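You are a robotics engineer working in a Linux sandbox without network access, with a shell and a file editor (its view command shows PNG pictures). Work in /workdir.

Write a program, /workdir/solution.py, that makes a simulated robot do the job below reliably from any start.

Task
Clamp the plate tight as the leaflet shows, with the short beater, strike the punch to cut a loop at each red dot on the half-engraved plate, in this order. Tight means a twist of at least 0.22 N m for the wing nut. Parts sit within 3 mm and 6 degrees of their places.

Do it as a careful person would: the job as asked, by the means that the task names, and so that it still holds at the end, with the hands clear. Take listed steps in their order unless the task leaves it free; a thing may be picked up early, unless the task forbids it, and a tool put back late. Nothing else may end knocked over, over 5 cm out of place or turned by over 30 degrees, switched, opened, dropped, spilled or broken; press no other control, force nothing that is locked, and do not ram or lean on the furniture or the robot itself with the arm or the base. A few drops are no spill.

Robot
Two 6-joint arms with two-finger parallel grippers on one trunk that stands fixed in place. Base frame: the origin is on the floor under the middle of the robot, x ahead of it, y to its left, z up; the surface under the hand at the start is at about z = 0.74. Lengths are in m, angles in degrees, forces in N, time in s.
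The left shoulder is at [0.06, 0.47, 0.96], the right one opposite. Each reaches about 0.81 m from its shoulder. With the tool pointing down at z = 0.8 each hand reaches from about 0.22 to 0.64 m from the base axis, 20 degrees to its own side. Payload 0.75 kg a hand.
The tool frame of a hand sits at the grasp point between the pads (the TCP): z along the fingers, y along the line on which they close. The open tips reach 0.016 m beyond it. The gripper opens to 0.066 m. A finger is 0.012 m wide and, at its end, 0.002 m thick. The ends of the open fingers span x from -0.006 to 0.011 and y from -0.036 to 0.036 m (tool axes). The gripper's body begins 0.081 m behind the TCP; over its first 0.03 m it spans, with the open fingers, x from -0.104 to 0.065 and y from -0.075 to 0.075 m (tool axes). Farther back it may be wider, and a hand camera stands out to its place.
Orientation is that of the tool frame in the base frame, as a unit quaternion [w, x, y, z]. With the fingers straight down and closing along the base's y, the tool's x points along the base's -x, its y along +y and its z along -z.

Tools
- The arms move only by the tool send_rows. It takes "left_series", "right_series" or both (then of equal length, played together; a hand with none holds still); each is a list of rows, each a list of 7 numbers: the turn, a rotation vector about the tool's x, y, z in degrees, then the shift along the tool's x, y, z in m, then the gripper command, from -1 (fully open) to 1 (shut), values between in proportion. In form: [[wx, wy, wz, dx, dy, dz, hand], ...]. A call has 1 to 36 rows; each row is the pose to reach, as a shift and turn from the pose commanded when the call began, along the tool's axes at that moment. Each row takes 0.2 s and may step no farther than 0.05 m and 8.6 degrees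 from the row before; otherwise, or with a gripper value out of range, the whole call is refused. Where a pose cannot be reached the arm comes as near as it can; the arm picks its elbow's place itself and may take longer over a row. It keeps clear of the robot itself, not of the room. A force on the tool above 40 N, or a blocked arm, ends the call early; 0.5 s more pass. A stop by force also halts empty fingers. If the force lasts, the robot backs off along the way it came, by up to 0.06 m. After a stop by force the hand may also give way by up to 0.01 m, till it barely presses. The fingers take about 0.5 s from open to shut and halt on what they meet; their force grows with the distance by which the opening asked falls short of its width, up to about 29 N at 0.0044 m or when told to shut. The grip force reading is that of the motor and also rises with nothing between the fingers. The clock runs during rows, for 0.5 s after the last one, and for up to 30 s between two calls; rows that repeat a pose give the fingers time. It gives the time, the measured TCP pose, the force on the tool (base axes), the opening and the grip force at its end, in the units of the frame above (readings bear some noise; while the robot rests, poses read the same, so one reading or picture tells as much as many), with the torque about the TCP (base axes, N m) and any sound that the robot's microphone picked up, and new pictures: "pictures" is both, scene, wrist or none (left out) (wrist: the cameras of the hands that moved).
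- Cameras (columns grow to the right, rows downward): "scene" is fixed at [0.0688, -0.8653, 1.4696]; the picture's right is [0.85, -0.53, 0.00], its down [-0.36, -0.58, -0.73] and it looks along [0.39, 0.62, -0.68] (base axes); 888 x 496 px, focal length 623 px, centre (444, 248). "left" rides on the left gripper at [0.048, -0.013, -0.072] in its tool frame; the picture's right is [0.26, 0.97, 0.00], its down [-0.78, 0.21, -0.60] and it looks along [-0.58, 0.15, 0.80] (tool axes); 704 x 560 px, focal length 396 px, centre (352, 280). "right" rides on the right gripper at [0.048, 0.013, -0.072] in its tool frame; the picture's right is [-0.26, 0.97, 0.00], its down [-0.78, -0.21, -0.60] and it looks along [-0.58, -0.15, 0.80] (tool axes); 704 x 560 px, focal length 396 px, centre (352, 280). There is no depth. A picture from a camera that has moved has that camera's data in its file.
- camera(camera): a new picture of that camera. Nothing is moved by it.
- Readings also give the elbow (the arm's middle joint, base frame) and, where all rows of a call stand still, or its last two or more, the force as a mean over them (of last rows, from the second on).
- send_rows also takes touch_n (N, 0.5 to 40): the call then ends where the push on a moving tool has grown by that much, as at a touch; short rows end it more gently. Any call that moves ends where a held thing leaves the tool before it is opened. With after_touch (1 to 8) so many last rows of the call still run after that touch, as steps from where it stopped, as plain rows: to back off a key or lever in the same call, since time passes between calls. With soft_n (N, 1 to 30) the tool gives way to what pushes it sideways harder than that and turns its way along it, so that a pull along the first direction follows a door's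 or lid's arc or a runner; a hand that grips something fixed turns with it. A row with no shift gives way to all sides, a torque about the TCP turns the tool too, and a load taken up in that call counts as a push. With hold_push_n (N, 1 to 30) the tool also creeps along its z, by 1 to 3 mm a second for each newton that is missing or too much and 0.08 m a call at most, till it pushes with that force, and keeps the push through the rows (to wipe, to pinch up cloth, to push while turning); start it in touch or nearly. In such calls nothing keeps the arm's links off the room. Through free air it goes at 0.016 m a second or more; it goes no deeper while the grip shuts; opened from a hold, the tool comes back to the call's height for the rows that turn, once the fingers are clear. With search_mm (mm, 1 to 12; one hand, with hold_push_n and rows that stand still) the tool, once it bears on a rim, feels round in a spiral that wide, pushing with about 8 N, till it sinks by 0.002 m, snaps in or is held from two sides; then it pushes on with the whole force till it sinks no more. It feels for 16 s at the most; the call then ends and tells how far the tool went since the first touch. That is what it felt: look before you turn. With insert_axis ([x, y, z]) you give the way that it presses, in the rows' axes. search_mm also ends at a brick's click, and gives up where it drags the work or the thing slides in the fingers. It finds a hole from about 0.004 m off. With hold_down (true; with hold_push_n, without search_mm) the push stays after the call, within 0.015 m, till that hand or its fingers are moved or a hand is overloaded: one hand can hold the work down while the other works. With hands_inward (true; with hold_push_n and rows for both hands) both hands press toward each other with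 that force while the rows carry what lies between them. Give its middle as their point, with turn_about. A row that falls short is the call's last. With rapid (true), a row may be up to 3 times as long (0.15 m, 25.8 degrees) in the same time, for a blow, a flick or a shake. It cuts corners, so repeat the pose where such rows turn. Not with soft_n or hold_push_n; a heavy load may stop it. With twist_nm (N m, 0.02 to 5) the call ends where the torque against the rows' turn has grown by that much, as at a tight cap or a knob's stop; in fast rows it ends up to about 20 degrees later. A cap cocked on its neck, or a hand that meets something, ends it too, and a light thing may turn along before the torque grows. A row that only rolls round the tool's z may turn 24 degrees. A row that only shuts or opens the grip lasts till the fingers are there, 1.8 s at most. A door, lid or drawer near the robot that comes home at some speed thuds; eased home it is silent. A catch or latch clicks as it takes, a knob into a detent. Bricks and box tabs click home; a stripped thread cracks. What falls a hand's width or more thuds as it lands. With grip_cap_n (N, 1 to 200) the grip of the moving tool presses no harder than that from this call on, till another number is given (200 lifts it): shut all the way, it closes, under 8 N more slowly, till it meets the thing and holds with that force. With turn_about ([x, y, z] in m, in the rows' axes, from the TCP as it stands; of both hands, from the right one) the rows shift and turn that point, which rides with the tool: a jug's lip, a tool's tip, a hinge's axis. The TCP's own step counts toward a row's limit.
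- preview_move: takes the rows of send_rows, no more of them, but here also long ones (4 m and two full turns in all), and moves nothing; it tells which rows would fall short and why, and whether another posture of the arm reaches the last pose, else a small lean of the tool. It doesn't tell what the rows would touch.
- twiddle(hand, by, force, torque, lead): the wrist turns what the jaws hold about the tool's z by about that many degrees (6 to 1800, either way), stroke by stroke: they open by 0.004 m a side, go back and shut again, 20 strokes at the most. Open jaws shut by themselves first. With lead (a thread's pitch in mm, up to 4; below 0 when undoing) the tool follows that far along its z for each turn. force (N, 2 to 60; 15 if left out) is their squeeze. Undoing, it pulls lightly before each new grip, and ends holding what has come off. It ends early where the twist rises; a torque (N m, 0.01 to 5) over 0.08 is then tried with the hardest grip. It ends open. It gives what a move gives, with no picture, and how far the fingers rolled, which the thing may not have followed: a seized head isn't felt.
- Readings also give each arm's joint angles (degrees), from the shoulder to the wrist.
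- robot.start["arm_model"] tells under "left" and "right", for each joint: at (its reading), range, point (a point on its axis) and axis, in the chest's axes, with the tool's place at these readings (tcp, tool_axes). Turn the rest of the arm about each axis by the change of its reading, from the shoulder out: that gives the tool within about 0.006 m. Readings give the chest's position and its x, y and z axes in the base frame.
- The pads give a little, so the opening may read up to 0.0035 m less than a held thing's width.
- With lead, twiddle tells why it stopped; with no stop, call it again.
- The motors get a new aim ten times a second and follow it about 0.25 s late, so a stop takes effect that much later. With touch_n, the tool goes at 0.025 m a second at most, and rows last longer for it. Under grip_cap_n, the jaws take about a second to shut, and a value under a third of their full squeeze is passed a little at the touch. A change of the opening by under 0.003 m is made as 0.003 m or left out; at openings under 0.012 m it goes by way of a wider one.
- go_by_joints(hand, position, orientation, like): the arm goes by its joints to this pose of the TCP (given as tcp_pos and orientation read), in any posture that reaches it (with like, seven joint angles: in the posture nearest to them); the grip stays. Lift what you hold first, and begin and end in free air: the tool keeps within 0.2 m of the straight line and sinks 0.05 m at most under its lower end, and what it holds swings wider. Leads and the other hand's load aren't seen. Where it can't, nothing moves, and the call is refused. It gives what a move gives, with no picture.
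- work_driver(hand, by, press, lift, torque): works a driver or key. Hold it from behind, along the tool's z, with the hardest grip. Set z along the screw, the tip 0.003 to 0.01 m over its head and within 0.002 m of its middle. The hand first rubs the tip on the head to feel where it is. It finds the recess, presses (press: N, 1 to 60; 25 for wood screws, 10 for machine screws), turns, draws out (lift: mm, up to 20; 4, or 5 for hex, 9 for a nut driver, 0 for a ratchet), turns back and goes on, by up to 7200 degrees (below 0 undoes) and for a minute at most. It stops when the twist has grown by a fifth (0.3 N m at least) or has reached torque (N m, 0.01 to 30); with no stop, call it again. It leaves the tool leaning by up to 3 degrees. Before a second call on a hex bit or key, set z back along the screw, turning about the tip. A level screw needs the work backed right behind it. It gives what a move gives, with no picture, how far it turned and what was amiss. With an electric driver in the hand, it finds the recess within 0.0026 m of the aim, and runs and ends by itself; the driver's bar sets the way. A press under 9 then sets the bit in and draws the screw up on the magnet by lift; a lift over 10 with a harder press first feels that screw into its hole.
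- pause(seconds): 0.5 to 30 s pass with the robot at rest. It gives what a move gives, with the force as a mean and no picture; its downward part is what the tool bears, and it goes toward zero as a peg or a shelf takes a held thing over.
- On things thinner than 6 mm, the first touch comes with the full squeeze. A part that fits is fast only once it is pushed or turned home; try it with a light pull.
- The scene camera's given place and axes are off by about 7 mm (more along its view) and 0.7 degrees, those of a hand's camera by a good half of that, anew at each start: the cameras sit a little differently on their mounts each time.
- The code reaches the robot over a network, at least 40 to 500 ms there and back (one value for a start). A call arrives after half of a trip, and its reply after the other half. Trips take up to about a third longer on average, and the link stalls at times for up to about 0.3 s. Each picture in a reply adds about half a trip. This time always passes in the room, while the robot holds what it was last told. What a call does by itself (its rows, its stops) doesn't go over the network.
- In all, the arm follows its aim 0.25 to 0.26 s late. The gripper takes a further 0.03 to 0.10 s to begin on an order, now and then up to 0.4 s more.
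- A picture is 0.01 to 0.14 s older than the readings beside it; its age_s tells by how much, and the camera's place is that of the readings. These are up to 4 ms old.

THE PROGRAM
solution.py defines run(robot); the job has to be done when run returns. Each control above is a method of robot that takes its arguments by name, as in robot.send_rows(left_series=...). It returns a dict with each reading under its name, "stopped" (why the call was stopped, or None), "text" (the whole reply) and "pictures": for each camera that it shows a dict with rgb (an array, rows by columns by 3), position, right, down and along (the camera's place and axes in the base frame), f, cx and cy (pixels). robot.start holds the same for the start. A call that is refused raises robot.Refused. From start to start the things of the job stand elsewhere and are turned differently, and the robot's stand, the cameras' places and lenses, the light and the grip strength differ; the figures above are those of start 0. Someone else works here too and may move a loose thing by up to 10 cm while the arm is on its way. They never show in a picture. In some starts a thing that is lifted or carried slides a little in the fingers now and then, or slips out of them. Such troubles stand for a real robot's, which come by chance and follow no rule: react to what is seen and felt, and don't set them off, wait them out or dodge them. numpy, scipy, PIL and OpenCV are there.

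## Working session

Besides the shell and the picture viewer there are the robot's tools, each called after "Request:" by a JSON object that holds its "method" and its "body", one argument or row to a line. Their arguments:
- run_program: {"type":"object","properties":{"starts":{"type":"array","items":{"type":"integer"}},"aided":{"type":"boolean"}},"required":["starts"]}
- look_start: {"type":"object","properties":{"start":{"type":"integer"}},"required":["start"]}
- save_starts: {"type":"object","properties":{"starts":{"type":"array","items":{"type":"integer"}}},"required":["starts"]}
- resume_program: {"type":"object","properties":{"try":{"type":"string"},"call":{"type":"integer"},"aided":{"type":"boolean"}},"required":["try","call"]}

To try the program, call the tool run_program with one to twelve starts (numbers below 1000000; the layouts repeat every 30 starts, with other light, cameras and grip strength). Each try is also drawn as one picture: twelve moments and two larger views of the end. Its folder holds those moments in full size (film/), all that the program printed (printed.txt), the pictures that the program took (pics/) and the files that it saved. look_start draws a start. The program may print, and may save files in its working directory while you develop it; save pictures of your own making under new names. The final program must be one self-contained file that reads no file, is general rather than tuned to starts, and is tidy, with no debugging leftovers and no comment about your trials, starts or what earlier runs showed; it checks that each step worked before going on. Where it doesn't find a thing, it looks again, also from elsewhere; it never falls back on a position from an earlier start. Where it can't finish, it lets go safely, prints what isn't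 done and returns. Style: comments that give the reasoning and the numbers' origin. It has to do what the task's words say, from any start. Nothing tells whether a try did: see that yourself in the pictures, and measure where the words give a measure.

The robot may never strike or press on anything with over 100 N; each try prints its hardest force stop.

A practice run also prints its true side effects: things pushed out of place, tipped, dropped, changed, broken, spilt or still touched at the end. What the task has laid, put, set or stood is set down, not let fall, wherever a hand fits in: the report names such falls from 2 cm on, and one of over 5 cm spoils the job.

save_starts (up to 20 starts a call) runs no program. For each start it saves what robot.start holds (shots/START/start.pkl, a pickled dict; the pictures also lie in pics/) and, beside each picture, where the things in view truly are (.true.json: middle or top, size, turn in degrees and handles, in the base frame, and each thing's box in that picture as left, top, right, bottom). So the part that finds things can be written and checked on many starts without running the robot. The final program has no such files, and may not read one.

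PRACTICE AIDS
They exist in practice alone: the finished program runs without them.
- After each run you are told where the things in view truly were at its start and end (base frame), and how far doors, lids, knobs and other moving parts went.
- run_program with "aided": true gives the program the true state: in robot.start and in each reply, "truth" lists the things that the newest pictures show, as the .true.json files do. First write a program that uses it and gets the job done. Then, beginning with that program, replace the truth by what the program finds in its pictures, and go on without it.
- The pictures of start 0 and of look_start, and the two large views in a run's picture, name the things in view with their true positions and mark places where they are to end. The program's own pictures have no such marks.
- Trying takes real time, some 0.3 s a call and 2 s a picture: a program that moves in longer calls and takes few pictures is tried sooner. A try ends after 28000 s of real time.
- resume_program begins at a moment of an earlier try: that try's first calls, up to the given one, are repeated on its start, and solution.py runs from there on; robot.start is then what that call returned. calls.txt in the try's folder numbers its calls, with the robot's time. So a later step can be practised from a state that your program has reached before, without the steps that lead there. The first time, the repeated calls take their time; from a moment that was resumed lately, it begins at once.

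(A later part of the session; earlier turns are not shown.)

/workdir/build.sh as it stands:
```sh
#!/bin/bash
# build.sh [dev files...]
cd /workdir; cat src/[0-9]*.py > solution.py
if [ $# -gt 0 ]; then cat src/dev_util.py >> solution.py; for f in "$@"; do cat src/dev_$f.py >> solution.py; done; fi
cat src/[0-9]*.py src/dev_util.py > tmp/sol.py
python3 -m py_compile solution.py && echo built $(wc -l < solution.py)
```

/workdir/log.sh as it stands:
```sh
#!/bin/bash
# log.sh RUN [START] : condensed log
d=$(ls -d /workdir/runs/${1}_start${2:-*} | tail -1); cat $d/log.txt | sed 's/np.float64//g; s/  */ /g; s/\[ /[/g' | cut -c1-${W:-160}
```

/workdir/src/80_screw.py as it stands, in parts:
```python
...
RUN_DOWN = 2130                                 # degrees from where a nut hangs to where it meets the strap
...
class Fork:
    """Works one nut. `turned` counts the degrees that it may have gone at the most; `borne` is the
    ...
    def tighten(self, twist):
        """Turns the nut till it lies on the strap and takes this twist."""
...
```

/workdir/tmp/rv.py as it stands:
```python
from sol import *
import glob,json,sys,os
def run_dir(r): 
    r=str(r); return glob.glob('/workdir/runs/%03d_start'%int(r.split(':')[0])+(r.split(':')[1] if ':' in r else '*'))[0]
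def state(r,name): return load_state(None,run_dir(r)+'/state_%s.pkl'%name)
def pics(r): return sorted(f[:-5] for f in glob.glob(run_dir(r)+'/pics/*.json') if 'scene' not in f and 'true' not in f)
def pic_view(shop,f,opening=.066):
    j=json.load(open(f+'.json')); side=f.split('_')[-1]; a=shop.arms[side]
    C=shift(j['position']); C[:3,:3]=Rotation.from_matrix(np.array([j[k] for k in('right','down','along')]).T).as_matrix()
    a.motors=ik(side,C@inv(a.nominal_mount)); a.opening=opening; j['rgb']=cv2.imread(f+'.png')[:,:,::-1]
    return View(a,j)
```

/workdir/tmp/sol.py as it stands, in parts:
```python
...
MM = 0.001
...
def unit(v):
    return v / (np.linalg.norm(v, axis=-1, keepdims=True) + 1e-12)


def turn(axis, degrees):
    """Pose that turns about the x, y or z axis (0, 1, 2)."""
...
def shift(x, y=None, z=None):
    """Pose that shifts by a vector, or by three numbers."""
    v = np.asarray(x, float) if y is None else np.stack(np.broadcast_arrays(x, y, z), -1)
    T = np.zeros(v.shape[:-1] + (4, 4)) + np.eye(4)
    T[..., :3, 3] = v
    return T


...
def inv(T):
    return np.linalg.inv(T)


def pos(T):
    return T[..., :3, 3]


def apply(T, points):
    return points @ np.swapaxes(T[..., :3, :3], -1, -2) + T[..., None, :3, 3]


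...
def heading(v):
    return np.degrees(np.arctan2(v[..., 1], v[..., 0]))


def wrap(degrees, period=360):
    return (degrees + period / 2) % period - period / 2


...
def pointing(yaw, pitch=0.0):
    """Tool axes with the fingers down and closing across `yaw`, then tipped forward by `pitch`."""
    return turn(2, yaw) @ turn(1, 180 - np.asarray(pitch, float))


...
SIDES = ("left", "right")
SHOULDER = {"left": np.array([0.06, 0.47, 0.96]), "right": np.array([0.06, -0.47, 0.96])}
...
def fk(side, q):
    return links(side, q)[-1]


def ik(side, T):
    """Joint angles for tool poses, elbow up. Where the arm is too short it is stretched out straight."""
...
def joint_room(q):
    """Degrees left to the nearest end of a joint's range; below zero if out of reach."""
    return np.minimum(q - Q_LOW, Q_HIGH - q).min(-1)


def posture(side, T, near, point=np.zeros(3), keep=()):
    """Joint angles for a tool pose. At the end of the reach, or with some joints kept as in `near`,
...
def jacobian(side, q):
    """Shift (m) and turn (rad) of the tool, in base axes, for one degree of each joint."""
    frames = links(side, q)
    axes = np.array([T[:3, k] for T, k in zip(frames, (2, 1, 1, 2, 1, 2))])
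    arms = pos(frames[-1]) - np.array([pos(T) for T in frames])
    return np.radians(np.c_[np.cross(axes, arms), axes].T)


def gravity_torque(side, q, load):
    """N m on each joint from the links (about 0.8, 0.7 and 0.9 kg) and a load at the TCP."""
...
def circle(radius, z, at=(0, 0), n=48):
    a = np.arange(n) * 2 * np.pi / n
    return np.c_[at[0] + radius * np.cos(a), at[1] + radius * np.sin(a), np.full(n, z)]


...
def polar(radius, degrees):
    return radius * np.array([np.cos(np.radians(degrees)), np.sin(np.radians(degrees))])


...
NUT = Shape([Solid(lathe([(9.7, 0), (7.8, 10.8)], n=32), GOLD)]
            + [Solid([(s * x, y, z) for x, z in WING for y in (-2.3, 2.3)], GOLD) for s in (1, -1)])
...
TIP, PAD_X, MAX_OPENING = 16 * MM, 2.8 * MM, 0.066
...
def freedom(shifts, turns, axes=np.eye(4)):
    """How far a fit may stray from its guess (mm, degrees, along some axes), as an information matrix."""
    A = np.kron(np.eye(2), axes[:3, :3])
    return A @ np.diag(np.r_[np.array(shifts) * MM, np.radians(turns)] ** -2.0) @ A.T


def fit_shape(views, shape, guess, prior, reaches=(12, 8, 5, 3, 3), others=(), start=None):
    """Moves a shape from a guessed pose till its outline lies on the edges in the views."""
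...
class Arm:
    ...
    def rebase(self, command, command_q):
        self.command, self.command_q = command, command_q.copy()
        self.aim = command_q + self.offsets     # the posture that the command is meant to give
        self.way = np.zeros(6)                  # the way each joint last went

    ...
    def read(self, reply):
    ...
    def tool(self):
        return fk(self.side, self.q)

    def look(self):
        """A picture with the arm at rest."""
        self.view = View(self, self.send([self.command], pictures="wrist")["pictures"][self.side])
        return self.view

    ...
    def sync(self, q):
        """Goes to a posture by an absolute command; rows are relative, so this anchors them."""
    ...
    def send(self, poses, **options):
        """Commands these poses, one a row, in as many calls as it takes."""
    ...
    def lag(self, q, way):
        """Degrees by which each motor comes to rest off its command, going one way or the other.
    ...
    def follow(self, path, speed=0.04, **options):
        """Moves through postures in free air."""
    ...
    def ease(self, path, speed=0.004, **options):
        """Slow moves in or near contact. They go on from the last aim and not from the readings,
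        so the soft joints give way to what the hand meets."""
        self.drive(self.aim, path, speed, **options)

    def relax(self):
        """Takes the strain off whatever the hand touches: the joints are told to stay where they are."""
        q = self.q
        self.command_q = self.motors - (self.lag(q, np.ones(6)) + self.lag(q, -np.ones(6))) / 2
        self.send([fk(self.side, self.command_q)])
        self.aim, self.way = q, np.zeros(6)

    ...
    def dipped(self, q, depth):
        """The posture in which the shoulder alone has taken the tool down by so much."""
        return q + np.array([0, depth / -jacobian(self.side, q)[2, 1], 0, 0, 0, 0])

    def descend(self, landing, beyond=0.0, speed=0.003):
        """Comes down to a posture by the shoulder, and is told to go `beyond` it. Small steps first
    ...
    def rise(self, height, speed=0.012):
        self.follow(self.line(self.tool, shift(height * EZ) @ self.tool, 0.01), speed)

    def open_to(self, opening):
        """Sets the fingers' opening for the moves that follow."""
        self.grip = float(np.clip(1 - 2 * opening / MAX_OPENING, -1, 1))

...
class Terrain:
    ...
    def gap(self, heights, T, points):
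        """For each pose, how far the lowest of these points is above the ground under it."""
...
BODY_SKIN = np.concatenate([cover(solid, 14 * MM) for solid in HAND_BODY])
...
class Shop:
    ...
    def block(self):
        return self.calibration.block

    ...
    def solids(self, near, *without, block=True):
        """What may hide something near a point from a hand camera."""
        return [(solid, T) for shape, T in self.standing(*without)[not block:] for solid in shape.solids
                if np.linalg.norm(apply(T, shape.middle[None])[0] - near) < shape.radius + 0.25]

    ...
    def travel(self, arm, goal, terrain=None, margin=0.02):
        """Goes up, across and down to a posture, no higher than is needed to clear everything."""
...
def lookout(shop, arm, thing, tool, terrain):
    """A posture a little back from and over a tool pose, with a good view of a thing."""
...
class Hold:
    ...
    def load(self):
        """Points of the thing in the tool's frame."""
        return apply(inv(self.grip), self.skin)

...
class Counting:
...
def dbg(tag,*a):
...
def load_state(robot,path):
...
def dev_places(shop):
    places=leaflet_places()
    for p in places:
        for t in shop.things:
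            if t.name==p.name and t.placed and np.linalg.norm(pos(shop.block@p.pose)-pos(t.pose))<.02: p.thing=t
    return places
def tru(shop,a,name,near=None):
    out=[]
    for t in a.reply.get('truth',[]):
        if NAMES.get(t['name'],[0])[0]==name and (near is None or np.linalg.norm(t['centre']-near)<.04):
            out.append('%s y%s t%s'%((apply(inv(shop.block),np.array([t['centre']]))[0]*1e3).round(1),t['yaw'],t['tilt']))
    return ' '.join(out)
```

Request:
{"method": "resume_program", "body": {
  "try": "runs/044_start98",
  "call": 1011,
  "aided": true
}}

```text
start 98: the program ran to its end; ended at 1916 s after 38 calls; force stops 0; side effects: chase punch is still touched; picture: runs/047_start98/film.png
truly, at the start (base frame, m): round anvil middle [0.535, 0.466, 0.749], turned 71.0 degrees; leather ring middle [0.573, 0.285, 0.749], turned -89.0 degrees; half-engraved plate middle [0.365, 0.32, 0.754], turned 20.0 degrees; heel post middle [0.439, -0.238, 0.76], turned -141.0 degrees; clamp strap middle [0.512, -0.205, 0.746], turned 96.0 degrees; heel post middle [0.556, -0.138, 0.76], turned 20.0 degrees; clamp strap middle [0.651, -0.105, 0.746], turned 11.0 degrees; heel post middle [0.404, -0.302, 0.76], turned -26.0 degrees; clamp strap middle [0.596, -0.268, 0.746], turned -91.0 degrees; wing nut middle [0.334, -0.197, 0.747], turned 66.0 degrees; wing nut middle [0.343, -0.086, 0.747], turned -81.0 degrees; wing nut middle [0.659, -0.258, 0.747], turned -88.0 degrees; short beater middle [0.533, -0.459, 0.762], turned -138.0 degrees
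truly, at the end (base frame, m): leather ring middle [0.506, 0.039, 0.779], turned -115.0 degrees; half-engraved plate middle [0.505, 0.04, 0.796], turned -91.0 degrees; heel post middle [0.64, 0.04, 0.79], turned 135.0 degrees; clamp strap middle [0.451, 0.133, 0.816], turned -59.0 degrees; clamp strap middle [0.612, 0.041, 0.816], turned -2.0 degrees; heel post middle [0.437, 0.157, 0.79], turned -60.0 degrees; clamp strap middle [0.452, -0.053, 0.816], turned -119.0 degrees; wing nut middle [0.613, 0.04, 0.835], turned 9.0 degrees; wing nut middle [0.451, 0.133, 0.835], turned 6.0 degrees; wing nut middle [0.451, -0.053, 0.835], turned 60.0 degrees; short beater middle [0.484, -0.06, 0.91], turned -99.0 degrees; teal punch middle [0.461, 0.063, 0.851], turned -99.0 degrees; leaflet middle [0.832, -0.054, 0.873], turned -93.0 degrees
sync [ 36.01  51.23  44.85  24.42  63.7  -54.15] 11.769538549929683 [-0.99 -0.42]
1 moved -0.94 [ 3.2  2.4 -3. ] [-1.65 -0.27]
2 moved -0.94 [ 7.   4.6 -4.6] [-2.51 -0.08]
3 moved -0.92 [14.5 10.5 -5.8] [-2.62  1.49]
4 moved -0.80 [18.4 14.8 -5.7] [-2.35  2.54]
5 moved -0.75 [24.7 18.6 -6.9] [-2.62  3.65]
6 moved -0.68 [28.2 21.5 -8.3] [-3.24  4.06]
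stop [ 36.02  50.95  45.24  24.11  63.74 -54.08]
sync [ 36.06  52.03  52.97  24.28  63.64 -53.97] 11.506269067129361 [-0.28  0.22]
1 moved -0.82 [ 2.1  3.3 -4.2] [-2.09 -0.44]
2 moved -0.80 [ 0.   0.1 -7.4] [-4.25 -2.22]
3 moved -0.59 [ 9.9  7.6 -7.9] [-3.05  0.83]
4 moved 0.18 [ 7.   4.8 -8.4] [-4.07 -0.59]
5 moved 1.08 [ 7.1  5.3 -7.4] [-3.64 -0.35]
6 moved 2.53 [14.2 11.3 -5.5] [-1.86  2.38]
7 moved 3.45 [13.7  9.7 -5.1] [-1.92  2.06]
8 moved 4.42 [ 5.2  4.7 -8.6] [-4.56 -1.2 ]
9 moved 5.08 [ 1.2  0.5 -9.1] [-5.29 -2.74]
10 moved 6.38 [13.2 10.6 -5. ] [-2.41  1.74]
sync [ 35.76  45.07  64.69  24.12  63.33 -53.67] 10.840977207995879 [-0.38 -0.23]
1 moved -0.69 [ 9.7  5.7 -1.6] [0.28 2.58]
2 moved -0.67 [12.8  7.4 -5.6] [-1.55  2.37]
3 moved -0.61 [ 5.5  3.3 -9.2] [-4.25 -0.83]
4 moved 0.18 [ 7.7  4.  -7.3] [-3.17  0.16]
5 moved 0.97 [ 7.1  4.1 -7.9] [-3.77 -0.36]
6 moved 1.97 [ 7.4  5.4 -6.9] [-3.18  0.18]
7 moved 3.03 [ 4.4  3.8 -8.3] [-4.27 -1.18]
8 moved 3.73 [ 1.3  0.8 -9. ] [-4.85 -2.4 ]
9 moved 4.54 [ 0.7  1.3 -9. ] [-4.85 -2.46]
10 moved 5.71 [ 7.3  5.  -6.9] [-3.51 -0.16]
```

```bash
cd /workdir; cat > src/dev_t.py <<'E'

def run(robot):
    shop=load_state(Counting(robot),'/workdir/runs/044_start98/state_last.pkl'); L,R=shop.arms['left'],shop.arms['right']
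    R.read(robot.start); R.rebase(R.reported,R.motors); R.open_to(0)
    def tau(): 
        J=jacobian('right',R.q)*57.3; return -(J.T@np.r_[R.force,R.reply['right_ft_torque']])
    def cmd(q,n=3):
        R.send([fk('right',q)]*n); R.command_q=q
    base=R.motors.copy(); R.sync(R.q)
    try:
        for d in (0,2,4,5,5):
            cmd(base-[0,d,0,0,0,0]); print(d,R.motors-base,tau())
        print(robot.preview_move(right_series=[[0,0,0,-.02,0,-.02,1]])['text'][:400])
        for e in (-2,-4,-6,0,2,4,6,8):
            cmd(base+[0,-4.5,e,0,0,0]); print('e',e,R.motors-base,tau(),gravity_torque('right',R.q,.3)[1].round(2))
    except Failed as e: print('stop',R.q)
E
./build.sh t
```

```text
built 2591
```

Request:
{"method": "resume_program", "body": {
  "try": "runs/044_start98",
  "call": 1011
}}

```text
start 98: the program ran to its end; ended at 1896 s after 15 calls; force stops 0; side effects: chase punch is still touched; picture: runs/048_start98/film.png
truly, at the start (base frame, m): round anvil middle [0.535, 0.466, 0.749], turned 71.0 degrees; leather ring middle [0.573, 0.285, 0.749], turned -89.0 degrees; half-engraved plate middle [0.365, 0.32, 0.754], turned 20.0 degrees; heel post middle [0.439, -0.238, 0.76], turned -141.0 degrees; clamp strap middle [0.512, -0.205, 0.746], turned 96.0 degrees; heel post middle [0.556, -0.138, 0.76], turned 20.0 degrees; clamp strap middle [0.651, -0.105, 0.746], turned 11.0 degrees; heel post middle [0.404, -0.302, 0.76], turned -26.0 degrees; clamp strap middle [0.596, -0.268, 0.746], turned -91.0 degrees; wing nut middle [0.334, -0.197, 0.747], turned 66.0 degrees; wing nut middle [0.343, -0.086, 0.747], turned -81.0 degrees; wing nut middle [0.659, -0.258, 0.747], turned -88.0 degrees; short beater middle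 [0.533, -0.459, 0.762], turned -138.0 degrees
truly, at the end (base frame, m): leather ring middle [0.506, 0.039, 0.779], turned -115.0 degrees; half-engraved plate middle [0.505, 0.04, 0.796], turned -91.0 degrees; heel post middle [0.64, 0.04, 0.79], turned 135.0 degrees; clamp strap middle [0.451, 0.133, 0.816], turned -59.0 degrees; clamp strap middle [0.612, 0.041, 0.816], turned -2.0 degrees; heel post middle [0.437, 0.157, 0.79], turned -60.0 degrees; clamp strap middle [0.452, -0.053, 0.816], turned -119.0 degrees; wing nut middle [0.613, 0.04, 0.835], turned 9.0 degrees; wing nut middle [0.451, 0.133, 0.835], turned 6.0 degrees; wing nut middle [0.451, -0.053, 0.835], turned 60.0 degrees; short beater middle [0.513, -0.039, 0.864], turned -99.0 degrees; teal punch middle [0.461, 0.063, 0.851], turned -100.0 degrees; leaflet middle [0.832, -0.054, 0.873], turned -93.0 degrees
0 [ 0.01  0.94  0.28 -0.28  0.03  0.01] [ 0.27 -1.41 -0.68  0.17  0.07 -0.03]
2 [-0.02  0.96  0.53 -0.36  0.11  0.01] [ 1.15 -1.74  1.5   0.21  2.44 -0.03]
4 [ 0.    0.92  0.56 -0.38  0.15  0.11] [ 1.23 -2.63  2.08  0.3   3.52  0.03]
5 [ 0.02  0.83  0.55 -0.48  0.16  0.11] [ 0.91 -5.22 -0.22  0.44  2.53 -0.01]
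5 [ 0.05  0.77  0.55 -0.48  0.12  0.12] [ 0.79 -5.33 -0.22  0.42  2.55 -0.  ]
every row is in reach
e -2 [ 0.05  0.63 -1.35 -0.5   0.24  0.14] [ 1.14 -5.64 -2.33  0.8   0.57  0.  ] 11.8
e -4 [ 0.05  0.53 -3.72 -0.51  0.44  0.13] [ 0.45 -5.34 -2.38  0.59  0.34  0.  ] 11.85
e -6 [ 0.05  0.39 -6.15 -0.52  0.65  0.13] [ 0.24 -6.14 -3.37  0.69 -0.39  0.01] 11.88
e 0 [ 0.05 -0.03 -0.66 -0.27  0.72  0.03] [ 0.99 -2.17  2.15  0.19  3.45  0.03] 11.75
e 2 [ 0.06 -0.05  1.38 -0.6   0.56  0.33] [ 0.82 -3.6  -0.35  0.51  1.63  0.01] 11.69
e 4 [ 0.06 -0.27  3.65 -0.47  0.45  0.2 ] [ 1.13 -2.86  1.84  0.25  3.29  0.02] 11.62
e 6 [ 0.04 -0.52  6.12 -0.43  0.44  0.22] [ 1.13 -3.04  1.76  0.13  3.21 -0.04] 11.53
e 8 [ 0.06 -0.68  8.63 -0.31 -0.06 -0.14] [ 0.85 -2.87  1.01  0.19  2.41 -0.03] 11.45
```

```bash
cd /workdir
for s in 90 92 93 94 97 98 100 103 104 107 113 116; do echo == $s; W=110 ./log.sh 044 $s | grep -E "TROUBLE|GIVE|met strap|fork " ; done
```

```text
== 90
[293 552s] TROUBLE stopped in row 5 (right hand): the held thing left the tool; the commanded pose is now the 
[309 581s] TROUBLE stopped in row 5 (right hand): the held thing left the tool; the commanded pose is now the 
[358 660s] met strap [0.14 -0.08 0.95] 1.161 -0.2922
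[404 729s] met strap [-0.03 -0.84 -0.53] 0.2612 2.624
[404 729s] GIVE UP no hand can take a strap
== 92
[243 474s] met strap [0.28 0.39 0.27] 1.411 -0.3407
[278 530s] met strap [-0.1 -0.58 -0.41] 0.2302 -0.3318
[313 582s] met strap [-0.1 0.02 -0.07] 0.9242 179.9
[339 628s] TROUBLE stopped in row 1 (right hand): the held thing left the tool; the commanded pose is now the 
[429 820s] GIVE UP a nut was not found
== 93
[57 153s] TROUBLE stopped in row 3 (right hand): the held thing left the tool; the commanded pose is now the m
[152 368s] TROUBLE the ring is not in the hand
[167 420s] TROUBLE the ring is not in the hand
[180 469s] TROUBLE the ring is not in the hand
[193 519s] TROUBLE the ring is not in the hand
[206 568s] TROUBLE the ring is not in the hand
[221 621s] TROUBLE the ring is not in the hand
[235 671s] TROUBLE the ring is not in the hand
[250 722s] TROUBLE the ring is not in the hand
[263 772s] TROUBLE the ring is not in the hand
[277 823s] TROUBLE the ring is not in the hand
[291 874s] TROUBLE the ring is not in the hand
[303 922s] TROUBLE the ring is not in the hand
[316 972s] TROUBLE the ring is not in the hand
[330 1022s] TROUBLE the ring is not in the hand
[336 1030s] GIVE UP a ring does not stay in its place
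== 94
[55 170s] TROUBLE the anvil is not where it was
[132 318s] TROUBLE stopped in row 5 (right hand): the held thing left the tool; the commanded pose is now the 
[154 366s] TROUBLE the plate is not in the hand
[348 733s] met strap [-0.15 0.35 -0.18] 0.6334 -1.298
[387 800s] met strap [0.3 -0.47 0.84] 1.037 -1.514
[429 870s] met strap [-0.68 -0.7 -0.18] 0.9177 179.2
[599 1176s] fork right 12
[599 1176s] fork right 0
[599 1176s] fork right 0
[941 1897s] GIVE UP the punch does not come to stand on its dot
== 97
[245 471s] met strap [0.05 0.04 -0.26] 0.3156 -1.064
[322 597s] met strap [0.2 -0.16 0.42] 0.9561 -2.165
[349 650s] met strap [-0.02 -0.47 -0.69] 0.3944 179.3
[442 822s] fork right 28
[442 822s] fork left 0
[442 822s] fork right 0
[806 1550s] TROUBLE stopped in row 5 (right hand): the force on the tool passed its limit at 40 N (the reading
[885 1674s] TROUBLE stopped in row 5 (right hand): the force on the tool passed its limit at 40 N (the reading
[912 1730s] TROUBLE stopped in row 6 (right hand): the force on the tool passed its limit at 40 N (the reading
== 98
[343 686s] met strap [0.12 0.96 -0.62] 1.095 -0.1345
[400 796s] met strap [-0.63 0.36 0.3 ] 1.521 -179.2
[403 808s] TROUBLE the strap is not where it was
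[463 901s] met strap [-0.41 0.12 0.02] 1.084 -179.4
[523 1007s] TROUBLE the nut is not in the hand
[582 1109s] fork left 32
[582 1109s] fork left 0
[582 1109s] fork right 0
[1012 1881s] TROUBLE stopped in row 6 (right hand): the force on the tool passed its limit at 40 N (the readin
[1016 1887s] GIVE UP stopped in row 4 (right hand): the force on the tool passed its limit at 40 N (the readin
== 100
[297 557s] met strap [-0.03 -0.66 -0.02] 0.7574 -0.6457
[344 651s] met strap [0.04 0.74 -0.56] 0.6512 -180
[380 705s] met strap [-0.43 -0.22 -0.18] 0.5544 179.8
[478 881s] fork right 28
[478 881s] fork left 0
[478 881s] fork right 0
[666 1330s] TROUBLE stopped in row 5 (right hand): the held thing left the tool; the commanded pose is now the
[860 1580s] TROUBLE stopped in row 13 (right hand): the force on the tool passed its limit at 40 N (the readin
[889 1614s] TROUBLE stopped in row 1 (right hand): the force on the tool passed its limit at 40 N (the reading
[1030 1840s] TROUBLE stopped in row 5 (right hand): the force on the tool passed its limit at 40 N (the readin
[1086 1919s] TROUBLE stopped in row 4 (right hand): the force on the tool passed its limit at 40 N (the readin
[1090 1925s] GIVE UP stopped in row 5 (right hand): the force on the tool passed its limit at 40 N (the readin
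== 103
[305 628s] met strap [0.2 0.76 -0.35] 0.278 -0.888
[368 751s] met strap [-0.13 0.61 -0.06] 0.6881 179.5
[398 801s] met strap [-0.01 -0.71 -0.09] 1.047 -179.6
[476 938s] GIVE UP no hand can take a nut
== 104
[294 569s] met strap [0.2 0.56 0.04] 1.484 0.004037
[336 653s] met strap [-0.14 0.37 -0.06] 0.8836 -179.8
[366 707s] met strap [-0.52 0.43 0.34] 1.274 -179.9
[451 880s] TROUBLE the nut is not seen in its place
[540 1053s] GIVE UP a nut was not found
== 107
[296 618s] TROUBLE the strap is not where it was
[328 676s] met strap [0.35 0.69 0.95] 1.298 -0.2536
[348 712s] met strap [0.03 0.78 0.11] 1.359 -179.6
[373 758s] met strap [-0.1 0.42 0.52] 0.5185 -179.9
[411 835s] TROUBLE the nut is not in the hand
[464 941s] fork right 10
[464 941s] fork right 0
[464 941s] fork right 0
== 113
[393 716s] met strap [0.27 -0.53 0.01] 1.751 2.363
[440 802s] met strap [0.11 0.58 -0.8 ] 0.248 179.9
[471 853s] met strap [-0.37 -0.72 0.59] 1.173 179.4
[480 870s] TROUBLE the nut is not in the hand
[493 896s] TROUBLE the nut is not in the hand
[631 1129s] fork left 32
[631 1129s] fork left 0
[631 1129s] fork right 0
[1382 2202s] TROUBLE stopped in row 5 (right hand): the force on the tool passed its limit at 40 N (the readin
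[1386 2208s] GIVE UP stopped in row 4 (right hand): the force on the tool passed its limit at 40 N (the readin
== 116
[82 227s] TROUBLE the nut is not in the hand
[265 623s] TROUBLE the strap is not where it was
[347 805s] met strap [-0.02 -0.19 -0.13] 1.252 -0.07658
[395 915s] met strap [-0.27 0.83 0.72] 1.027 -178.8
[434 980s] met strap [-0.28 0.28 0.39] 1.219 179.7
[628 1297s] GIVE UP the nut does not go into its place
```

```bash
cd /workdir; W=150 ./log.sh 044 100 | sed -n '/fork right 28/,/STATE tight/p' | cut -c1-150 | awk 'NR<=4 || NR>=36'
```

```text
[478 881s] fork right 28
[478 881s] fork left 0
[478 881s] fork right 0
[480 889s] see nut m0.98/102 [108.14 0.62 61.04] 170.8 #75
[587 1152s] see nut m0.80/92 [-53.48 -92.83 59.95] -165.6 #79
[590 1157s] line_up 2 1.252
[594 1162s] stroke 36 30 111 [-0.9 -1.56 -1.82] []
[596 1170s] stroke 215 -112 111 [-1.93 -2.03 -2.58] []
[598 1177s] stroke 395 -112 111 [-0.35 -2.21 -3.68] []
[600 1185s] stroke 574 -112 111 [0.43 -2.36 -2.28] []
[602 1192s] stroke 753 -112 111 [-0.48 -2.25 -1.96] []
[604 1200s] stroke 932 -112 110 [-0.37 -2.06 -1.62] []
[606 1208s] stroke 1111 -112 111 [-1.26 -2.35 -1.9 ] []
[608 1216s] stroke 1291 -112 111 [-0.86 -2.34 -2.34] []
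[610 1223s] stroke 1470 -112 111 [-1.34 -2.07 -3.69] []
[612 1231s] stroke 1650 -112 111 [-1.14 -2.46 -1.99] []
[614 1239s] stroke 1829 -112 111 [-0.78 -2.62 -2.79] []
[616 1246s] stroke 2008 -112 111 [-1.64 -2.09 -2.47] []
[624 1258s] stroke 2187 -112 110 [-2.15 -2.03 -2.55] [0.08 0.03 0.03 0.04 0.12 0.17 0.32]
[631 1268s] stroke 2210 -112 -45 [-1.57 2.36 -1.48] [-0. 0.02 0.34 0.52 0.62]
[635 1274s] see nut m0.96/90 [-53.93 -93.02 53.59] -33.47 #80
[638 1284s] see nut m0.89/105 [-53.48 92.58 52.92] 79.06 #81
[639 1288s] line_up 0 0.8569
[645 1294s] stroke 2208 52 109 [-2.16 0.97 -1.83] [0.01 -0.01 0.01 0.46]
[657 1308s] stroke 2222 -112 -53 [2.19 1.59 -3.89] [0.02 0.05 -0.01 0.05 0.05 0.16 0.32 0.49 0.49 0.66]
[662 1316s] see nut m0.97/87 [-53.68 92.47 52.9 ] -121.6 #82
[665 1328s] see nut m0.94/124 [108.27 0.56 54.67] -50.61 #83
[666 1330s] TROUBLE stopped in row 5 (right hand): the held thing left the tool; the commanded pose is now the measured one
[670 1337s] see nut m0.97/120 [108.25 0.64 54.75] -49.01 #84
[674 1345s] line_up 2 1.183
[695 1365s] stroke 2361 -89 111 [-2.2 2.04 -3.02] [0.01 0.02 0.06 0.03 0.03 0.07 -0.01 0.02 0.06 0.04 0.11 0.11 0.1 ]
[710 1382s] stroke 2540 -112 111 [-4.81 4.67 -5.24] [0.01 0.08 0.05 0.09 0.02 0.08 0.03 0.02 0.01 0.06 0.06 0.01 0.07 0.05]
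[726 1399s] stroke 2719 -112 111 [21.85 -22.45 9.16] [0.02 0.1 0.11 0.18 0.26 0.3 0.34 0.2 0.13 0.11 0.07 0.04 0. 0.21 0.19]
[728 1405s] high [2.92 3.53 16.11]
[731 1412s] see nut m0.94/79 [108.16 0.57 53.4 ] 83.17 #85
[733 1416s] line_up 0 0.4028
[735 1419s] high [0.36 0.73 9.05]
[738 1425s] see nut m0.96/82 [108.41 0.51 53.33] 83.08 #86
[740 1430s] line_up 0 0.7553
[756 1445s] stroke 2831 -44 111 [-0.71 -0.13 1.13] [0.04 0.02 -0.04 0.07 0.03 0.07 0.04 0.04 0.06 0.02 0.07]
[757 1450s] high [1.08 3.65 16.41]
[760 1457s] see nut m0.95/79 [108.06 0.56 53.28] 83.07 #87
[762 1462s] line_up 0 0.4918
[778 1477s] stroke 2943 -43 111 [-1.03 -1.41 -1.25] [0.01 0.05 0.08 0.04 0.03 0.06 0.09 0. 0. -0. 0.02]
[779 1482s] high [1.62 3.95 16.03]
[782 1489s] see nut m0.95/78 [108.16 0.51 53.39] 82.96 #88
[785 1495s] line_up 1 0.5484
[802 1512s] stroke 3054 -44 111 [-15.84 15.49 -5. ] [0. 0.05 0.02 0.15 0.26 0.11 0.14 0.16 0.14 0.22 0.18]
[804 1517s] high [-0.07 4.84 15.61]
[807 1524s] see nut m0.95/78 [108.04 0.23 52.83] 82.3 #89
[809 1529s] line_up 0 0.9029
[828 1547s] stroke 3165 -43 110 [-16.12 16.73 -7.97] [-0.01 0.01 0.01 0.08 0.25 0.12 0.07 0.04 0.1 0.2 0.27]
[858 1576s] stroke 3344 -112 110 [-22.7 25.12 -11.52] [0.03 0.01 0.08 0.11 0.31 0.45 0.46 0.21 0.28 0.36 0.44 0.49 0.43 0.03 0.2 0.26 0.13 0.19 0.15 0
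[860 1580s] TROUBLE stopped in row 13 (right hand): the force on the tool passed its limit at 40 N (the readings are from after the stop); the command
[864 1586s] see nut m0.99/100 [108.72 0.72 53.52] 122.5 #90
[867 1593s] line_up 1 1.042
[889 1614s] TROUBLE stopped in row 1 (right hand): the force on the tool passed its limit at 40 N (the readings are from after the stop); the commande
[893 1620s] see nut m0.99/88 [108.14 0.88 53.35] 121.8 #91
[896 1626s] line_up 1 0.3581
[930 1656s] stroke 3491 -80 111 [-26.23 18.11 -7.03] [0.04 -0.03 0.02 0.07 0.06 0.22 0.15 0.23 0.36 0.53 0.08 0.01 0.11 0.01 0.14 0.09 0.04 0.17 0.14 
[932 1662s] stroke 3491 -112 -108 [7.45 -20.72 -8.4 ] [0.57]
[936 1671s] see nut m0.95/109 [108.45 0.63 53.64] 157 #92
[936 1671s] STATE tight at call 936
```

```bash
cd /workdir; W=150 ./log.sh 044 113 | sed -n '/fork left 32/,/STATE tight/p' | cut -c1-150 | grep -v "\[\]$" | head -60
```

```text
[631 1129s] fork left 32
[631 1129s] fork left 0
[631 1129s] fork right 0
[634 1140s] see nut m0.96/109 [107.56 0.99 60.53] -66.35 #88
[635 1143s] line_up 0 0.5478
[645 1174s] high [6.37 2.04 15.16]
[648 1181s] see nut m0.99/109 [107.78 0.95 59.54] 17.17 #89
[649 1185s] line_up 0 0.7554
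[657 1209s] high [4.58 -1.11 18.51]
[660 1216s] see nut m1.00/108 [107.68 1.19 58.85] -167.4 #90
[662 1221s] line_up 0 0.4396
[673 1248s] high [7.47 -3.68 16.76]
[676 1255s] see nut m0.98/107 [107.98 1.13 57.27] -165.6 #91
[678 1259s] line_up 0 0.635
[716 1309s] stroke 2199 -112 111 [2.28 0.99 -2.35] [-0.05 -0.03 0.12 0.21 0.13 0.14 0.21 0.13 0.16 0.15 0.18 0.21 0.07 0.14 0.06 0.09 0.03 -0.01 -0.02
[754 1343s] stroke 2378 -112 111 [2.83 1.62 -3.61] [0.03 0.01 0.05 0.05 0.03 0.1 0.04 0.04 0.04 0.19 0.13 0.18 0.22 0.13 0.11 0.15 0.22 0.15 0.09 0.12
 0.05 0.02 0.08 0.1 ]
[793 1379s] stroke 2558 -112 111 [4.24 3.57 -4.99] [0.07 0.03 0.05 0.03 0.03 0.04 0.02 0.15 0.08 0.16 0.06 0.1 0.12 0.22 0.19 0.14 0.25 0.24 0.17 0.18
 0.08 0.1 0.11 0.01 0.07]
[832 1414s] stroke 2737 -112 111 [1.67 -0.02 -1.97] [-0.03 0.05 -0.03 0.08 0.05 0.15 -0.04 0.01 0.02 0.17 0.06 0.15 0.08 0.1 0.07 0.16 0.02 -0. -0.02 
 0. 0.03 -0.04 -0.01 -0.01]
[833 1418s] high [7.08 -1.3 15.25]
[836 1426s] see nut m0.95/92 [108.06 0.74 53.66] -159.2 #92
[840 1433s] line_up 2 0.2742
[871 1458s] stroke 2867 -61 111 [3.85 7.08 -6.2 ] [-0.04 -0. 0.01 0.1 -0.01 0.09 0.02 0.03 0.02 0.01 0.09 -0.07 0.02 0.11 0.2 0.14 0.15 0.09 0.17 0.06
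[872 1463s] high [3.56 -2. 13.45]
[875 1471s] see nut m0.76/74 [108.01 0.47 53.29] -50.74 #93
[881 1479s] line_up 4 0.4998
[899 1494s] stroke 2918 15 111 [3.68 4.69 -5.32] [0.03 0.04 -0.01 0.12 0.07 0.05 0.02 0.02 -0. 0.12 0.07 0.09 0.11 0.07 -0. 0.04]
[919 1514s] stroke 2987 -112 0 [4.23 5.81 -1.01] [0.07 0.11 0.08 0.12 0.01 0.08 0.11 0.07 0.09 0.08 0.01 0.15 0.17 0.04 0.08 0.05 0. 0.09 0.38]
[923 1520s] see nut m0.96/96 [107.87 0.76 53.16] 90.55 #94
[925 1524s] see nut m0.92/97 [-54.3 92.88 59.72] 119.5 #95
[928 1529s] line_up 2 0.6747
[969 1633s] stroke 2200 -112 111 [-1.61 4.02 -5.28] [0.06 0.02 0.01 0.03 0.07 0.05 0.09 0.03 0.02 0.06 0.1 0.07 0.06 0.05 0.06]
[986 1651s] stroke 2316 -112 48 [-3.09 0.92 -3.59] [0.01 -0.02 0.03 0.13 0.13 0.1 0.11 0.15 0.17 0.22 0.2 0.14 0.23 0.28 0.25 0.33]
[991 1658s] see nut m0.92/59 [-54.07 93.2 52.23] 144.2 #96
[994 1668s] see nut m0.91/89 [-53.71 -93.03 60.35] -177.6 #97
[999 1675s] line_up 3 1.275
[1033 1775s] stroke 2180 -112 112 [1.79 -3.19 -0.75] [-0.03 0.02 0.07 0.07 0.06 0.12 0.08]
[1043 1788s] stroke 2329 -112 80 [1.21 -2.43 1.66] [0.03 0.11 0.12 0.18 0.3 0.35 0.46 0.54 0.58]
[1047 1795s] see nut m0.95/61 [-53.63 -93.35 52.71] -157.1 #98
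[1050 1804s] see nut m0.79/58 [-53.89 93.49 51.77] 145 #99
[1054 1810s] line_up 2 1.197
[1062 1817s] stroke 2333 -4 55 [-1.86 -1.01 -0.25] [0.01 0.03 0.01 0.62]
[1066 1823s] see nut m0.87/61 [-53.83 93.35 51.78] 138 #100
[1068 1827s] see nut m0.96/95 [107.94 0.95 52.95] 90.33 #101
[1072 1835s] line_up 2 0.2561
[1094 1855s] stroke 3180 -125 112 [0.33 2.42 -2.29] [0.02 0.02 0.02 0.09 0.07 -0.07 -0.01 -0.02 0.05 -0.01 -0.03 0.02 0.05 0.03 -0.02 -0.07 0.05 0.04 
[1114 1875s] stroke 3360 -112 111 [1.42 1.36 1.34] [-0.03 0.09 0.05 -0.01 0.1 0.03 -0.01 0.06 -0.05 0.04 -0.03 0.02 -0.02 0.03 -0.03 -0.01 0.03 -0.03 
[1134 1895s] stroke 3540 -112 111 [-7.02 -8.8 3.96] [0.07 0.02 0.01 0.08 0.07 0.16 0.12 0.18 0.1 0.18 0.14 0.11 0. 0.05 0.07 0.05 0.15 0.16 0.08]
[1154 1916s] stroke 3720 -112 112 [0.2 1.53 -4.2 ] [-0.03 0.1 0.11 0.04 0.08 0.21 0.23 0.22 0.22 0.31 0.31 -0.01 0.05 0. 0.02 0.01 -0.06 -0.04 -0.07]
[1185 1946s] stroke 3901 -112 112 [-0.86 3.33 -5.63] [0.04 -0.01 -0.01 -0.04 0.04 0.25 0.36 0.47 0.26 0.23 0.26 0.1 0.04 0.05 0.03 0.04 0.06 0.06 0.05
[1224 1982s] stroke 4081 -112 112 [-0.15 1.14 -2.31] [0.02 -0.05 -0.01 0.01 -0.03 0.05 0.01 0.02 0.07 0.08 0.23 0.1 0.07 0.17 0.25 0. 0.16 0.2 0.08 -0
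 0.04 0.09 0.08 0.03 -0. ]
[1225 1987s] high [4.09 -1.18 17.4 ]
[1228 1994s] see nut m0.96/98 [108.06 0.79 52.4 ] -148.4 #102
[1230 1999s] line_up 0 0.8175
[1266 2030s] stroke 4220 -71 111 [7.22 -1.1 23.07] [-0.03 0.08 0.03 0.1 0.08 0.12 0.12 0.18 0.04 0.12 0.2 0.16 0.1 0.19 0.44 0.33 -0.06 -0.06 -0.04 0.
[1267 2035s] high [7.19 -0.12 14.01]
[1270 2042s] see nut m0.95/93 [107.95 0.84 52.53] -151.9 #103
```

```bash
cd /workdir; for s in 94 97 98 100 107 113; do echo == $s; W=400 ./log.sh 044 $s | grep -E "see nut|stroke .*0\.(2[89]|[3-9])[0-9]* *\]$" | sed -E 's/^\[[0-9]+ [0-9]+s\] //; s/m0\.[0-9]+\/[0-9]+ //; s/#.*//; s/stroke ([0-9]+) .* ([-0-9.]+ [-0-9.]+ [-0-9.]+) *\]$/   T \1 : \2/' | cut -c1-60 | head -24; done
```

```text
== 94
see nut m1.00/94 [107.79 1.19 60.21] -14.11 
   T 2205 : 0.23 0.29 0.37
see nut [107.71 1.48 52.97] 122.8 
see nut [-54.68 93.78 59.43] 112.7 
   T 2251 : 0.22 0.23 0.34
see nut [-55.03 93.56 52.52] -153.1 
see nut [-52.83 -93.63 60.84] 179.9 
   T 2211 : 0.12 0.42 0.58
see nut [-53.18 -93.84 53.43] -39.31 
see nut [-54.95 93.43 52.24] 26.79 
   T 2280 : 0.42 0.53 0.58
see nut [-54.83 93.1 52.35] 8.311 
see nut [107.78 1.08 53.21] 123.2 
   T 2225 : 0.22 0.28 0.64
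see nut [107.87 1.13 52.81] 114.1 
== 97
see nut [107.48 0.74 60.61] 166.1 
see nut [107.7 0.43 60.53] -143.4 
see nut [107.48 0.68 55.65] -126.8 
   T 2169 : 0.19 0.1 0.31
see nut [108.06 0.6 54.06] -83.39 
see nut [-53.67 93.2 60.24] -59.69 
   T 2194 : 0.19 0.29 0.33
see nut [-53.87 93.23 53.05] 85.66 
see nut [-53.54 -93.41 60.44] 170.6 
   T 2225 : 0.44 0.46 0.6
see nut [-53.22 -93.04 52.6 ] -67.67 
see nut [-53.98 93.38 53.08] 85.99 
   T 2213 : 0.01 0.51 0.61
see nut [-53.88 93.41 53.06] -104.5 
see nut [107.78 0.51 54.2 ] -83.48 
see nut [107.53 0.34 53.16] -92.94 
   T 2904 : 0.13 0.46 0.7
see nut [107.39 0.5 53. ] 79.42 
== 98
see nut [107.98 0.62 60.39] 111.5 
see nut [108.08 0.91 57.44] 179 
see nut [108.33 0.72 55.94] -173 
see nut [108.21 0.54 55.9 ] -174.3 
   T 2059 : 0.3 0.21 0.32
see nut [108.37 0.62 55.35] -155 
see nut [-53.87 93.12 59.86] -59.54 
   T 2256 : 0.28 0.27 0.31
see nut [-54.13 93.3 52.98] 25.25 
see nut [-53.87 -93.27 60.19] 105.9 
   T 2210 : 0.31 0.44 0.58
see nut [-53.74 -93.45 52.86] -120.4 
see nut [-54.26 93.47 53.2 ] 25.41 
   T 2287 : 0.13 0.42 0.75
see nut [-54.1 93.12 52.8 ] 5.793 
see nut [108.39 0.73 55.45] -155.1 
see nut [108.12 0.23 53.55] -121.4 
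see nut [108.38 0.69 52.24] 13.99 
   T 3473 : 0.22 0.34 0.57
see nut [108.39 0.82 52.24] 8.861 
== 100
see nut [108.14 0.62 61.04] 170.8 
   T 2203 : 0.11 0.2 0.32
see nut [108.39 0.79 54.51] -51.05 
see nut [-53.44 92.38 60.54] 112.5 
   T 2194 : 0.27 0.25 0.32
see nut [-53.41 92.62 53.13] 79.08 
see nut [-53.48 -92.83 59.95] -165.6 
   T 2187 : 0.12 0.17 0.32
   T 2210 : 0.34 0.52 0.62
see nut [-53.93 -93.02 53.59] -33.47 
see nut [-53.48 92.58 52.92] 79.06 
   T 2208 : -0.01 0.01 0.46
   T 2222 : 0.49 0.49 0.66
see nut [-53.68 92.47 52.9 ] -121.6 
see nut [108.27 0.56 54.67] -50.61 
see nut [108.25 0.64 54.75] -49.01 
see nut [108.16 0.57 53.4 ] 83.17 
see nut [108.41 0.51 53.33] 83.08 
see nut [108.06 0.56 53.28] 83.07 
see nut [108.16 0.51 53.39] 82.96 
see nut [108.04 0.23 52.83] 82.3 
   T 3344 : 0.23 0.32 0.35
see nut [108.72 0.72 53.52] 122.5 
see nut [108.14 0.88 53.35] 121.8 
== 107
see nut [108.3 0.7 60.74] -16.61 
   T 2284 : 0.28 0.29 0.34
see nut [108.27 0.58 53.16] 39.03 
see nut [-54.5 93.63 59.94] -82.29 
   T 2226 : 0.28 0.27 0.34
see nut [-54.34 93.71 52.23] 30.01 
see nut [-53.25 -93.28 60.23] 0.182 
   T 2259 : 0.55 0.54 0.61
see nut [-53.5 -93.62 52.7 ] 79.77 
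see nut [-54.23 93.71 52.63] 30.09 
   T 2260 : 0.32 0.47 0.72
see nut [-54.39 93.54 52.83] 7.093 
see nut [107.86 0.64 52.84] 39.25 
see nut [107.98 0.29 52.69] 39.17 
   T 2302 : 0.03 0.51 0.99
see nut [108.02 0.39 52.47] 35.03 
== 113
see nut [107.56 0.99 60.53] -66.35 
see nut [107.78 0.95 59.54] 17.17 
see nut m1.00/108 [107.68 1.19 58.85] -167.4 
see nut [107.98 1.13 57.27] -165.6 
see nut [108.06 0.74 53.66] -159.2 
see nut [108.01 0.47 53.29] -50.74 
   T 2987 : 0. 0.09 0.38
see nut [107.87 0.76 53.16] 90.55 
see nut [-54.3 92.88 59.72] 119.5 
   T 2316 : 0.28 0.25 0.33
see nut [-54.07 93.2 52.23] 144.2 
see nut [-53.71 -93.03 60.35] -177.6 
   T 2329 : 0.46 0.54 0.58
see nut [-53.63 -93.35 52.71] -157.1 
see nut [-53.89 93.49 51.77] 145 
   T 2333 : 0.03 0.01 0.62
see nut [-53.83 93.35 51.78] 138 
see nut [107.94 0.95 52.95] 90.33 
see nut [108.06 0.79 52.4 ] -148.4 
see nut [107.95 0.84 52.53] -151.9 
see nut [107.83 0.83 52.33] -159.9 
   T 4445 : 0.3 0.36 0.62
see nut [108.12 0.69 52.25] -160 
```

```bash
cd /workdir; cat tmp/p4.py | head -30; cat > tmp/g1.py <<'E'
from rv import *
Ls=pickle.load(open('layouts.pkl','rb')); print(type(Ls), type(Ls[0]) if isinstance(Ls,list) else list(Ls)[:3])
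E
cd tmp; python3 g1.py; cat ../src/dev_g.py
```

```text
from sol import *
import sys,time
L=pickle.load(open('layouts.pkl','rb'))
SH={n:s for n,s in NAMES.values()}
def finished(k):
    B=L[k]['block']; P=L[k]['parts']; shop=Shop.__new__(Shop); shop.in_the_way=[]
    shop.calibration=SimpleNamespace(block=B); shop.arms={s:SimpleNamespace(side=s) for s in SIDES}
    shop.things=[Thing(m,SH[m],U) for m,U in P if m in('stand','punch','beater','leaflet')]
    for pl in leaflet_places(): shop.things.append(Thing(pl.name,SH[pl.name],B@pl.pose@shift(0,0,-.008*(pl.name=='nut'))))
    return shop
if __name__=='__main__':
  for k in map(int,sys.argv[1:]):
    shop=finished(k); B=shop.block; t0=time.time()
    g=lambda n:[t for t in shop.things if t.name==n][0]
    dots=apply(B,np.array([[*polar(52,a),21] for a in DOT_ANGLES])*MM)
    try: a,b=plan_strikes(shop,g('punch'),g('beater'),dots)
    except Failed as e: print(k,e); continue
    Ta=shift(dots[1])@a.end@a.grip; Tb=shift(dots[1]+PUNCH_LENGTH*EZ)@b.end@FACE@b.grip
    print(k,'%.1fs'%(time.time()-t0),a.side[0],'c%.1f'%a.cost,'t%d y%d z%d'%(angle_between(Ta[:3,2],-EZ),heading(Ta[:3,2]),a.grip[2,3]*1e3),ik(a.side,Ta).astype(int),ik(a.side,a.start@a.grip).astype(int),'| c%.1f t%d y%d'%(b.cost,angle_between(Tb[:3,2],-EZ),heading(b.end[:3,0])),ik(b.side,Tb).astype(int),'f%d'%[Fork(shop,t) for t in shop.things if t.name=='nut'][0].lift.__mul__(1e3))
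<class 'dict'> [0, 1, 2]
import re
def preview(arm, poses):
    steps = untwist(inv(arm.command) @ np.array(poses))
    rows = np.c_[np.degrees(steps[:, 3:]), steps[:, :3], np.full(len(poses), arm.grip)]
    return arm.robot.preview_move(**{arm.side + "_series": rows.tolist()})
def run(robot):
    a=Arm(robot,'right'); b=Arm(robot,'left'); b.sync(PARKED); a.sync(PARKED)
    rng=np.random.default_rng(1); out=[]
    while len(out)<260:
        arm=(a,b)[len(out)%2]; s=np.sign(SHOULDER[arm.side][1])
        p=np.array([rng.uniform(.14,.36),s*rng.uniform(-.05,.65),.76])
        T=shift(p)@turn(2,rng.uniform(-110,110))@turn(1,-rng.uniform(0,70)*(rng.random()<.8))@pointing(rng.uniform(0,360))
        hs=np.linspace(.21,0,36); P=shift(0,0,hs)@T
        q=ik(arm.side,P)
        if joint_room(q).min()<2 or abs(np.diff(q,axis=0)).max()>8: continue
        arm.sync(q[0]) if False else None
        try: r=preview(arm,P)
        except robot.Refused as e: continue
        out.append((arm.side,P,r['text']))
    pickle.dump(out,open('prev.pkl','wb'))
```

```bash
cd /workdir; cp src/80_screw.py tmp/80_screw_fork.py; cat > src/dev_t.py <<'E'

KNUCKLE = np.array([PAD_X, 0, TIP - 6 * MM])
CRANK_RADIUS, CRANK_HEIGHT = 18 * MM, 71 * MM
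WRIST_GIVE = np.array([0,0,0,.5,.5,0])
class Crank:
    def __init__(self, shop, nut):
        self.shop, self.nut = shop, nut
        self.centre = np.r_[pos(nut.pose)[:2], shop.block[2, 3] + CRANK_HEIGHT]
        terrain, ways = shop.terrain(), []
        for side, slant in itertools.product(SIDES, range(0, 52, 2)):
            self.axes = pointing(heading(self.centre - SHOULDER[side]), slant)
            room = joint_room(ik(side, shift(0, 0, [0, 0.04]) @ self.pose())).min()
            if room > 2 and terrain.gap(terrain.wide, shift(circle(20,0,n=8)*MM)@self.pose(), BODY_SKIN).min() > 0:
                ways.append((slant / 25 + 1.5*np.exp(-room / 10), side, slant, self.axes))
        _, side, slant, self.axes = min(ways)
        self.arm = shop.arms[side]
        dbg("crank", side, slant, ik(side,self.pose()))
    def pose(self): return shift(self.centre) @ self.axes @ shift(-KNUCKLE)
    def spot(self,a): return np.r_[polar(CRANK_RADIUS,a),0]
    @property
    def where(self): return apply(self.arm.tool,KNUCKLE[None])[0]-self.centre
    def levers(self):
        J=jacobian(self.arm.side,self.arm.q)
        return J[:3]+np.cross(J[3:].T,self.arm.tool[:3,:3]@KNUCKLE).T
    def sight(self):
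        shop, arm, nut = self.shop, self.arm, self.nut
        terrain, others = shop.terrain(), shop.solids(nut.middle, nut)
        arm.open_to(MAX_OPENING)
        shop.travel(arm, lookout(shop, arm, nut, self.pose(), terrain), terrain)
        view = arm.look()
        fit = max((fit_shape([view], NUT, nut.pose @ turn(2, a), freedom([2.5,2.5,4], [1, 1, 15]),
                             (22, 14, 8, 5, 3, 3), others) for a in range(0, 180, 30)), key=lambda fit: fit.match)
        dbg("see", nut, view, fit, pos(inv(shop.block) @ fit.pose) * 1e3, heading(fit.pose[:3, 0]), tru(shop,arm,'strap',self.centre))
        self.centre[:2]=pos(fit.pose)[:2]; nut.pose=shift(pos(fit.pose))@turn(2,heading(fit.pose[:3,0]))
    def enter(self):
        arm=self.arm; self.sight()
        outward=heading(self.centre-SHOULDER[arm.side])
        self.angle=outward+90+wrap(heading(self.nut.pose[:3,0])-15-outward-90,180)+15+80
        down=posture(arm.side,shift(self.spot(self.angle))@self.pose(),arm.q)
        arm.open_to(0)
        self.shop.travel(arm,arm.dipped(down,-.03),margin=0)
        arm.descend(down,speed=.008)
        self.steer=np.zeros((6,3)); self.steer[2:5]=inv(self.levers()[:,2:5])
        self.middle=arm.q-self.steer@self.where
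        arm.aim=arm.q
        self.show('in')
    def show(self,tag):
        a=self.arm; w=self.where; th=heading(w); t=np.r_[polar(1,th-90),0]
        e=a.command_q-a.motors+a.lag(a.q,a.way)
        L=self.levers()*57.3
        F=np.linalg.lstsq(L[:2,3:5].T,e[3:5]/.5,rcond=None)[0]
        M=a.reply[a.side+'_ft_torque'][2]+np.cross(pos(a.tool)-self.centre,a.force)[2]
        dbg(tag,int(self.angle),'th %.1f r %.1f z %.1f'%(th,np.hypot(*w[:2])*1e3,w[2]*1e3),'e',e,'F %.1f %.1f'%(F@t[:2],F@unit(w[:2])),'read %.1f %.1f %.1f'%(-a.force@t,-a.force[:2]@unit(w[:2]),-a.force[2]),'M %.2f'%M)
        return F@t[:2]
    def crank(self,deg):
        angles=self.angle-np.arange(20,deg+1,20); self.angle=angles[-1]
        self.arm.ease([self.middle+self.steer@self.spot(a) for a in angles],.01)
        return self.show('c')
    def push(self,N):
        a=self.arm; t=np.r_[polar(N,heading(self.where)-90),0]
        q=a.q+WRIST_GIVE*(self.levers().T@t)*57.3
        a.ease([np.where(WRIST_GIVE>0,q,a.aim)],.01,hold=2)
        return self.show('p')
    def leave(self):
        a=self.arm; a.relax()
        a.follow([a.q+self.steer@np.r_[polar(.004,heading(self.where)+90),0]],.01); a.rise(.035)
def run(robot):
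    shop=load_state(Counting(robot),'/workdir/runs/044_start98/state_p11.pkl')
    nuts=[p.thing for p in dev_places(shop) if p.name=='nut']
    cs=[Crank(shop,n) for n in nuts]
    for c in cs:
        c.enter()
        for k in range(4): c.crank(100)
        c.crank(1640)
        for k in range(30):
            if c.crank(20)>9: break
        c.leave(); c.sight()
    for c in cs:
        try:
            c.enter()
            for k in range(30):
                if c.crank(20)>9: break
            for k in range(12):
                if c.push(25)>22: break
        except Failed as e: dbg('T',e)
        c.leave(); c.sight()
    for n in nuts[1:]:
        f=Fork(shop,n); f.turned=RUN_DOWN; f.borne=.4; f.tighten(.7)
E
./build.sh t
```

```text
built 2663
```

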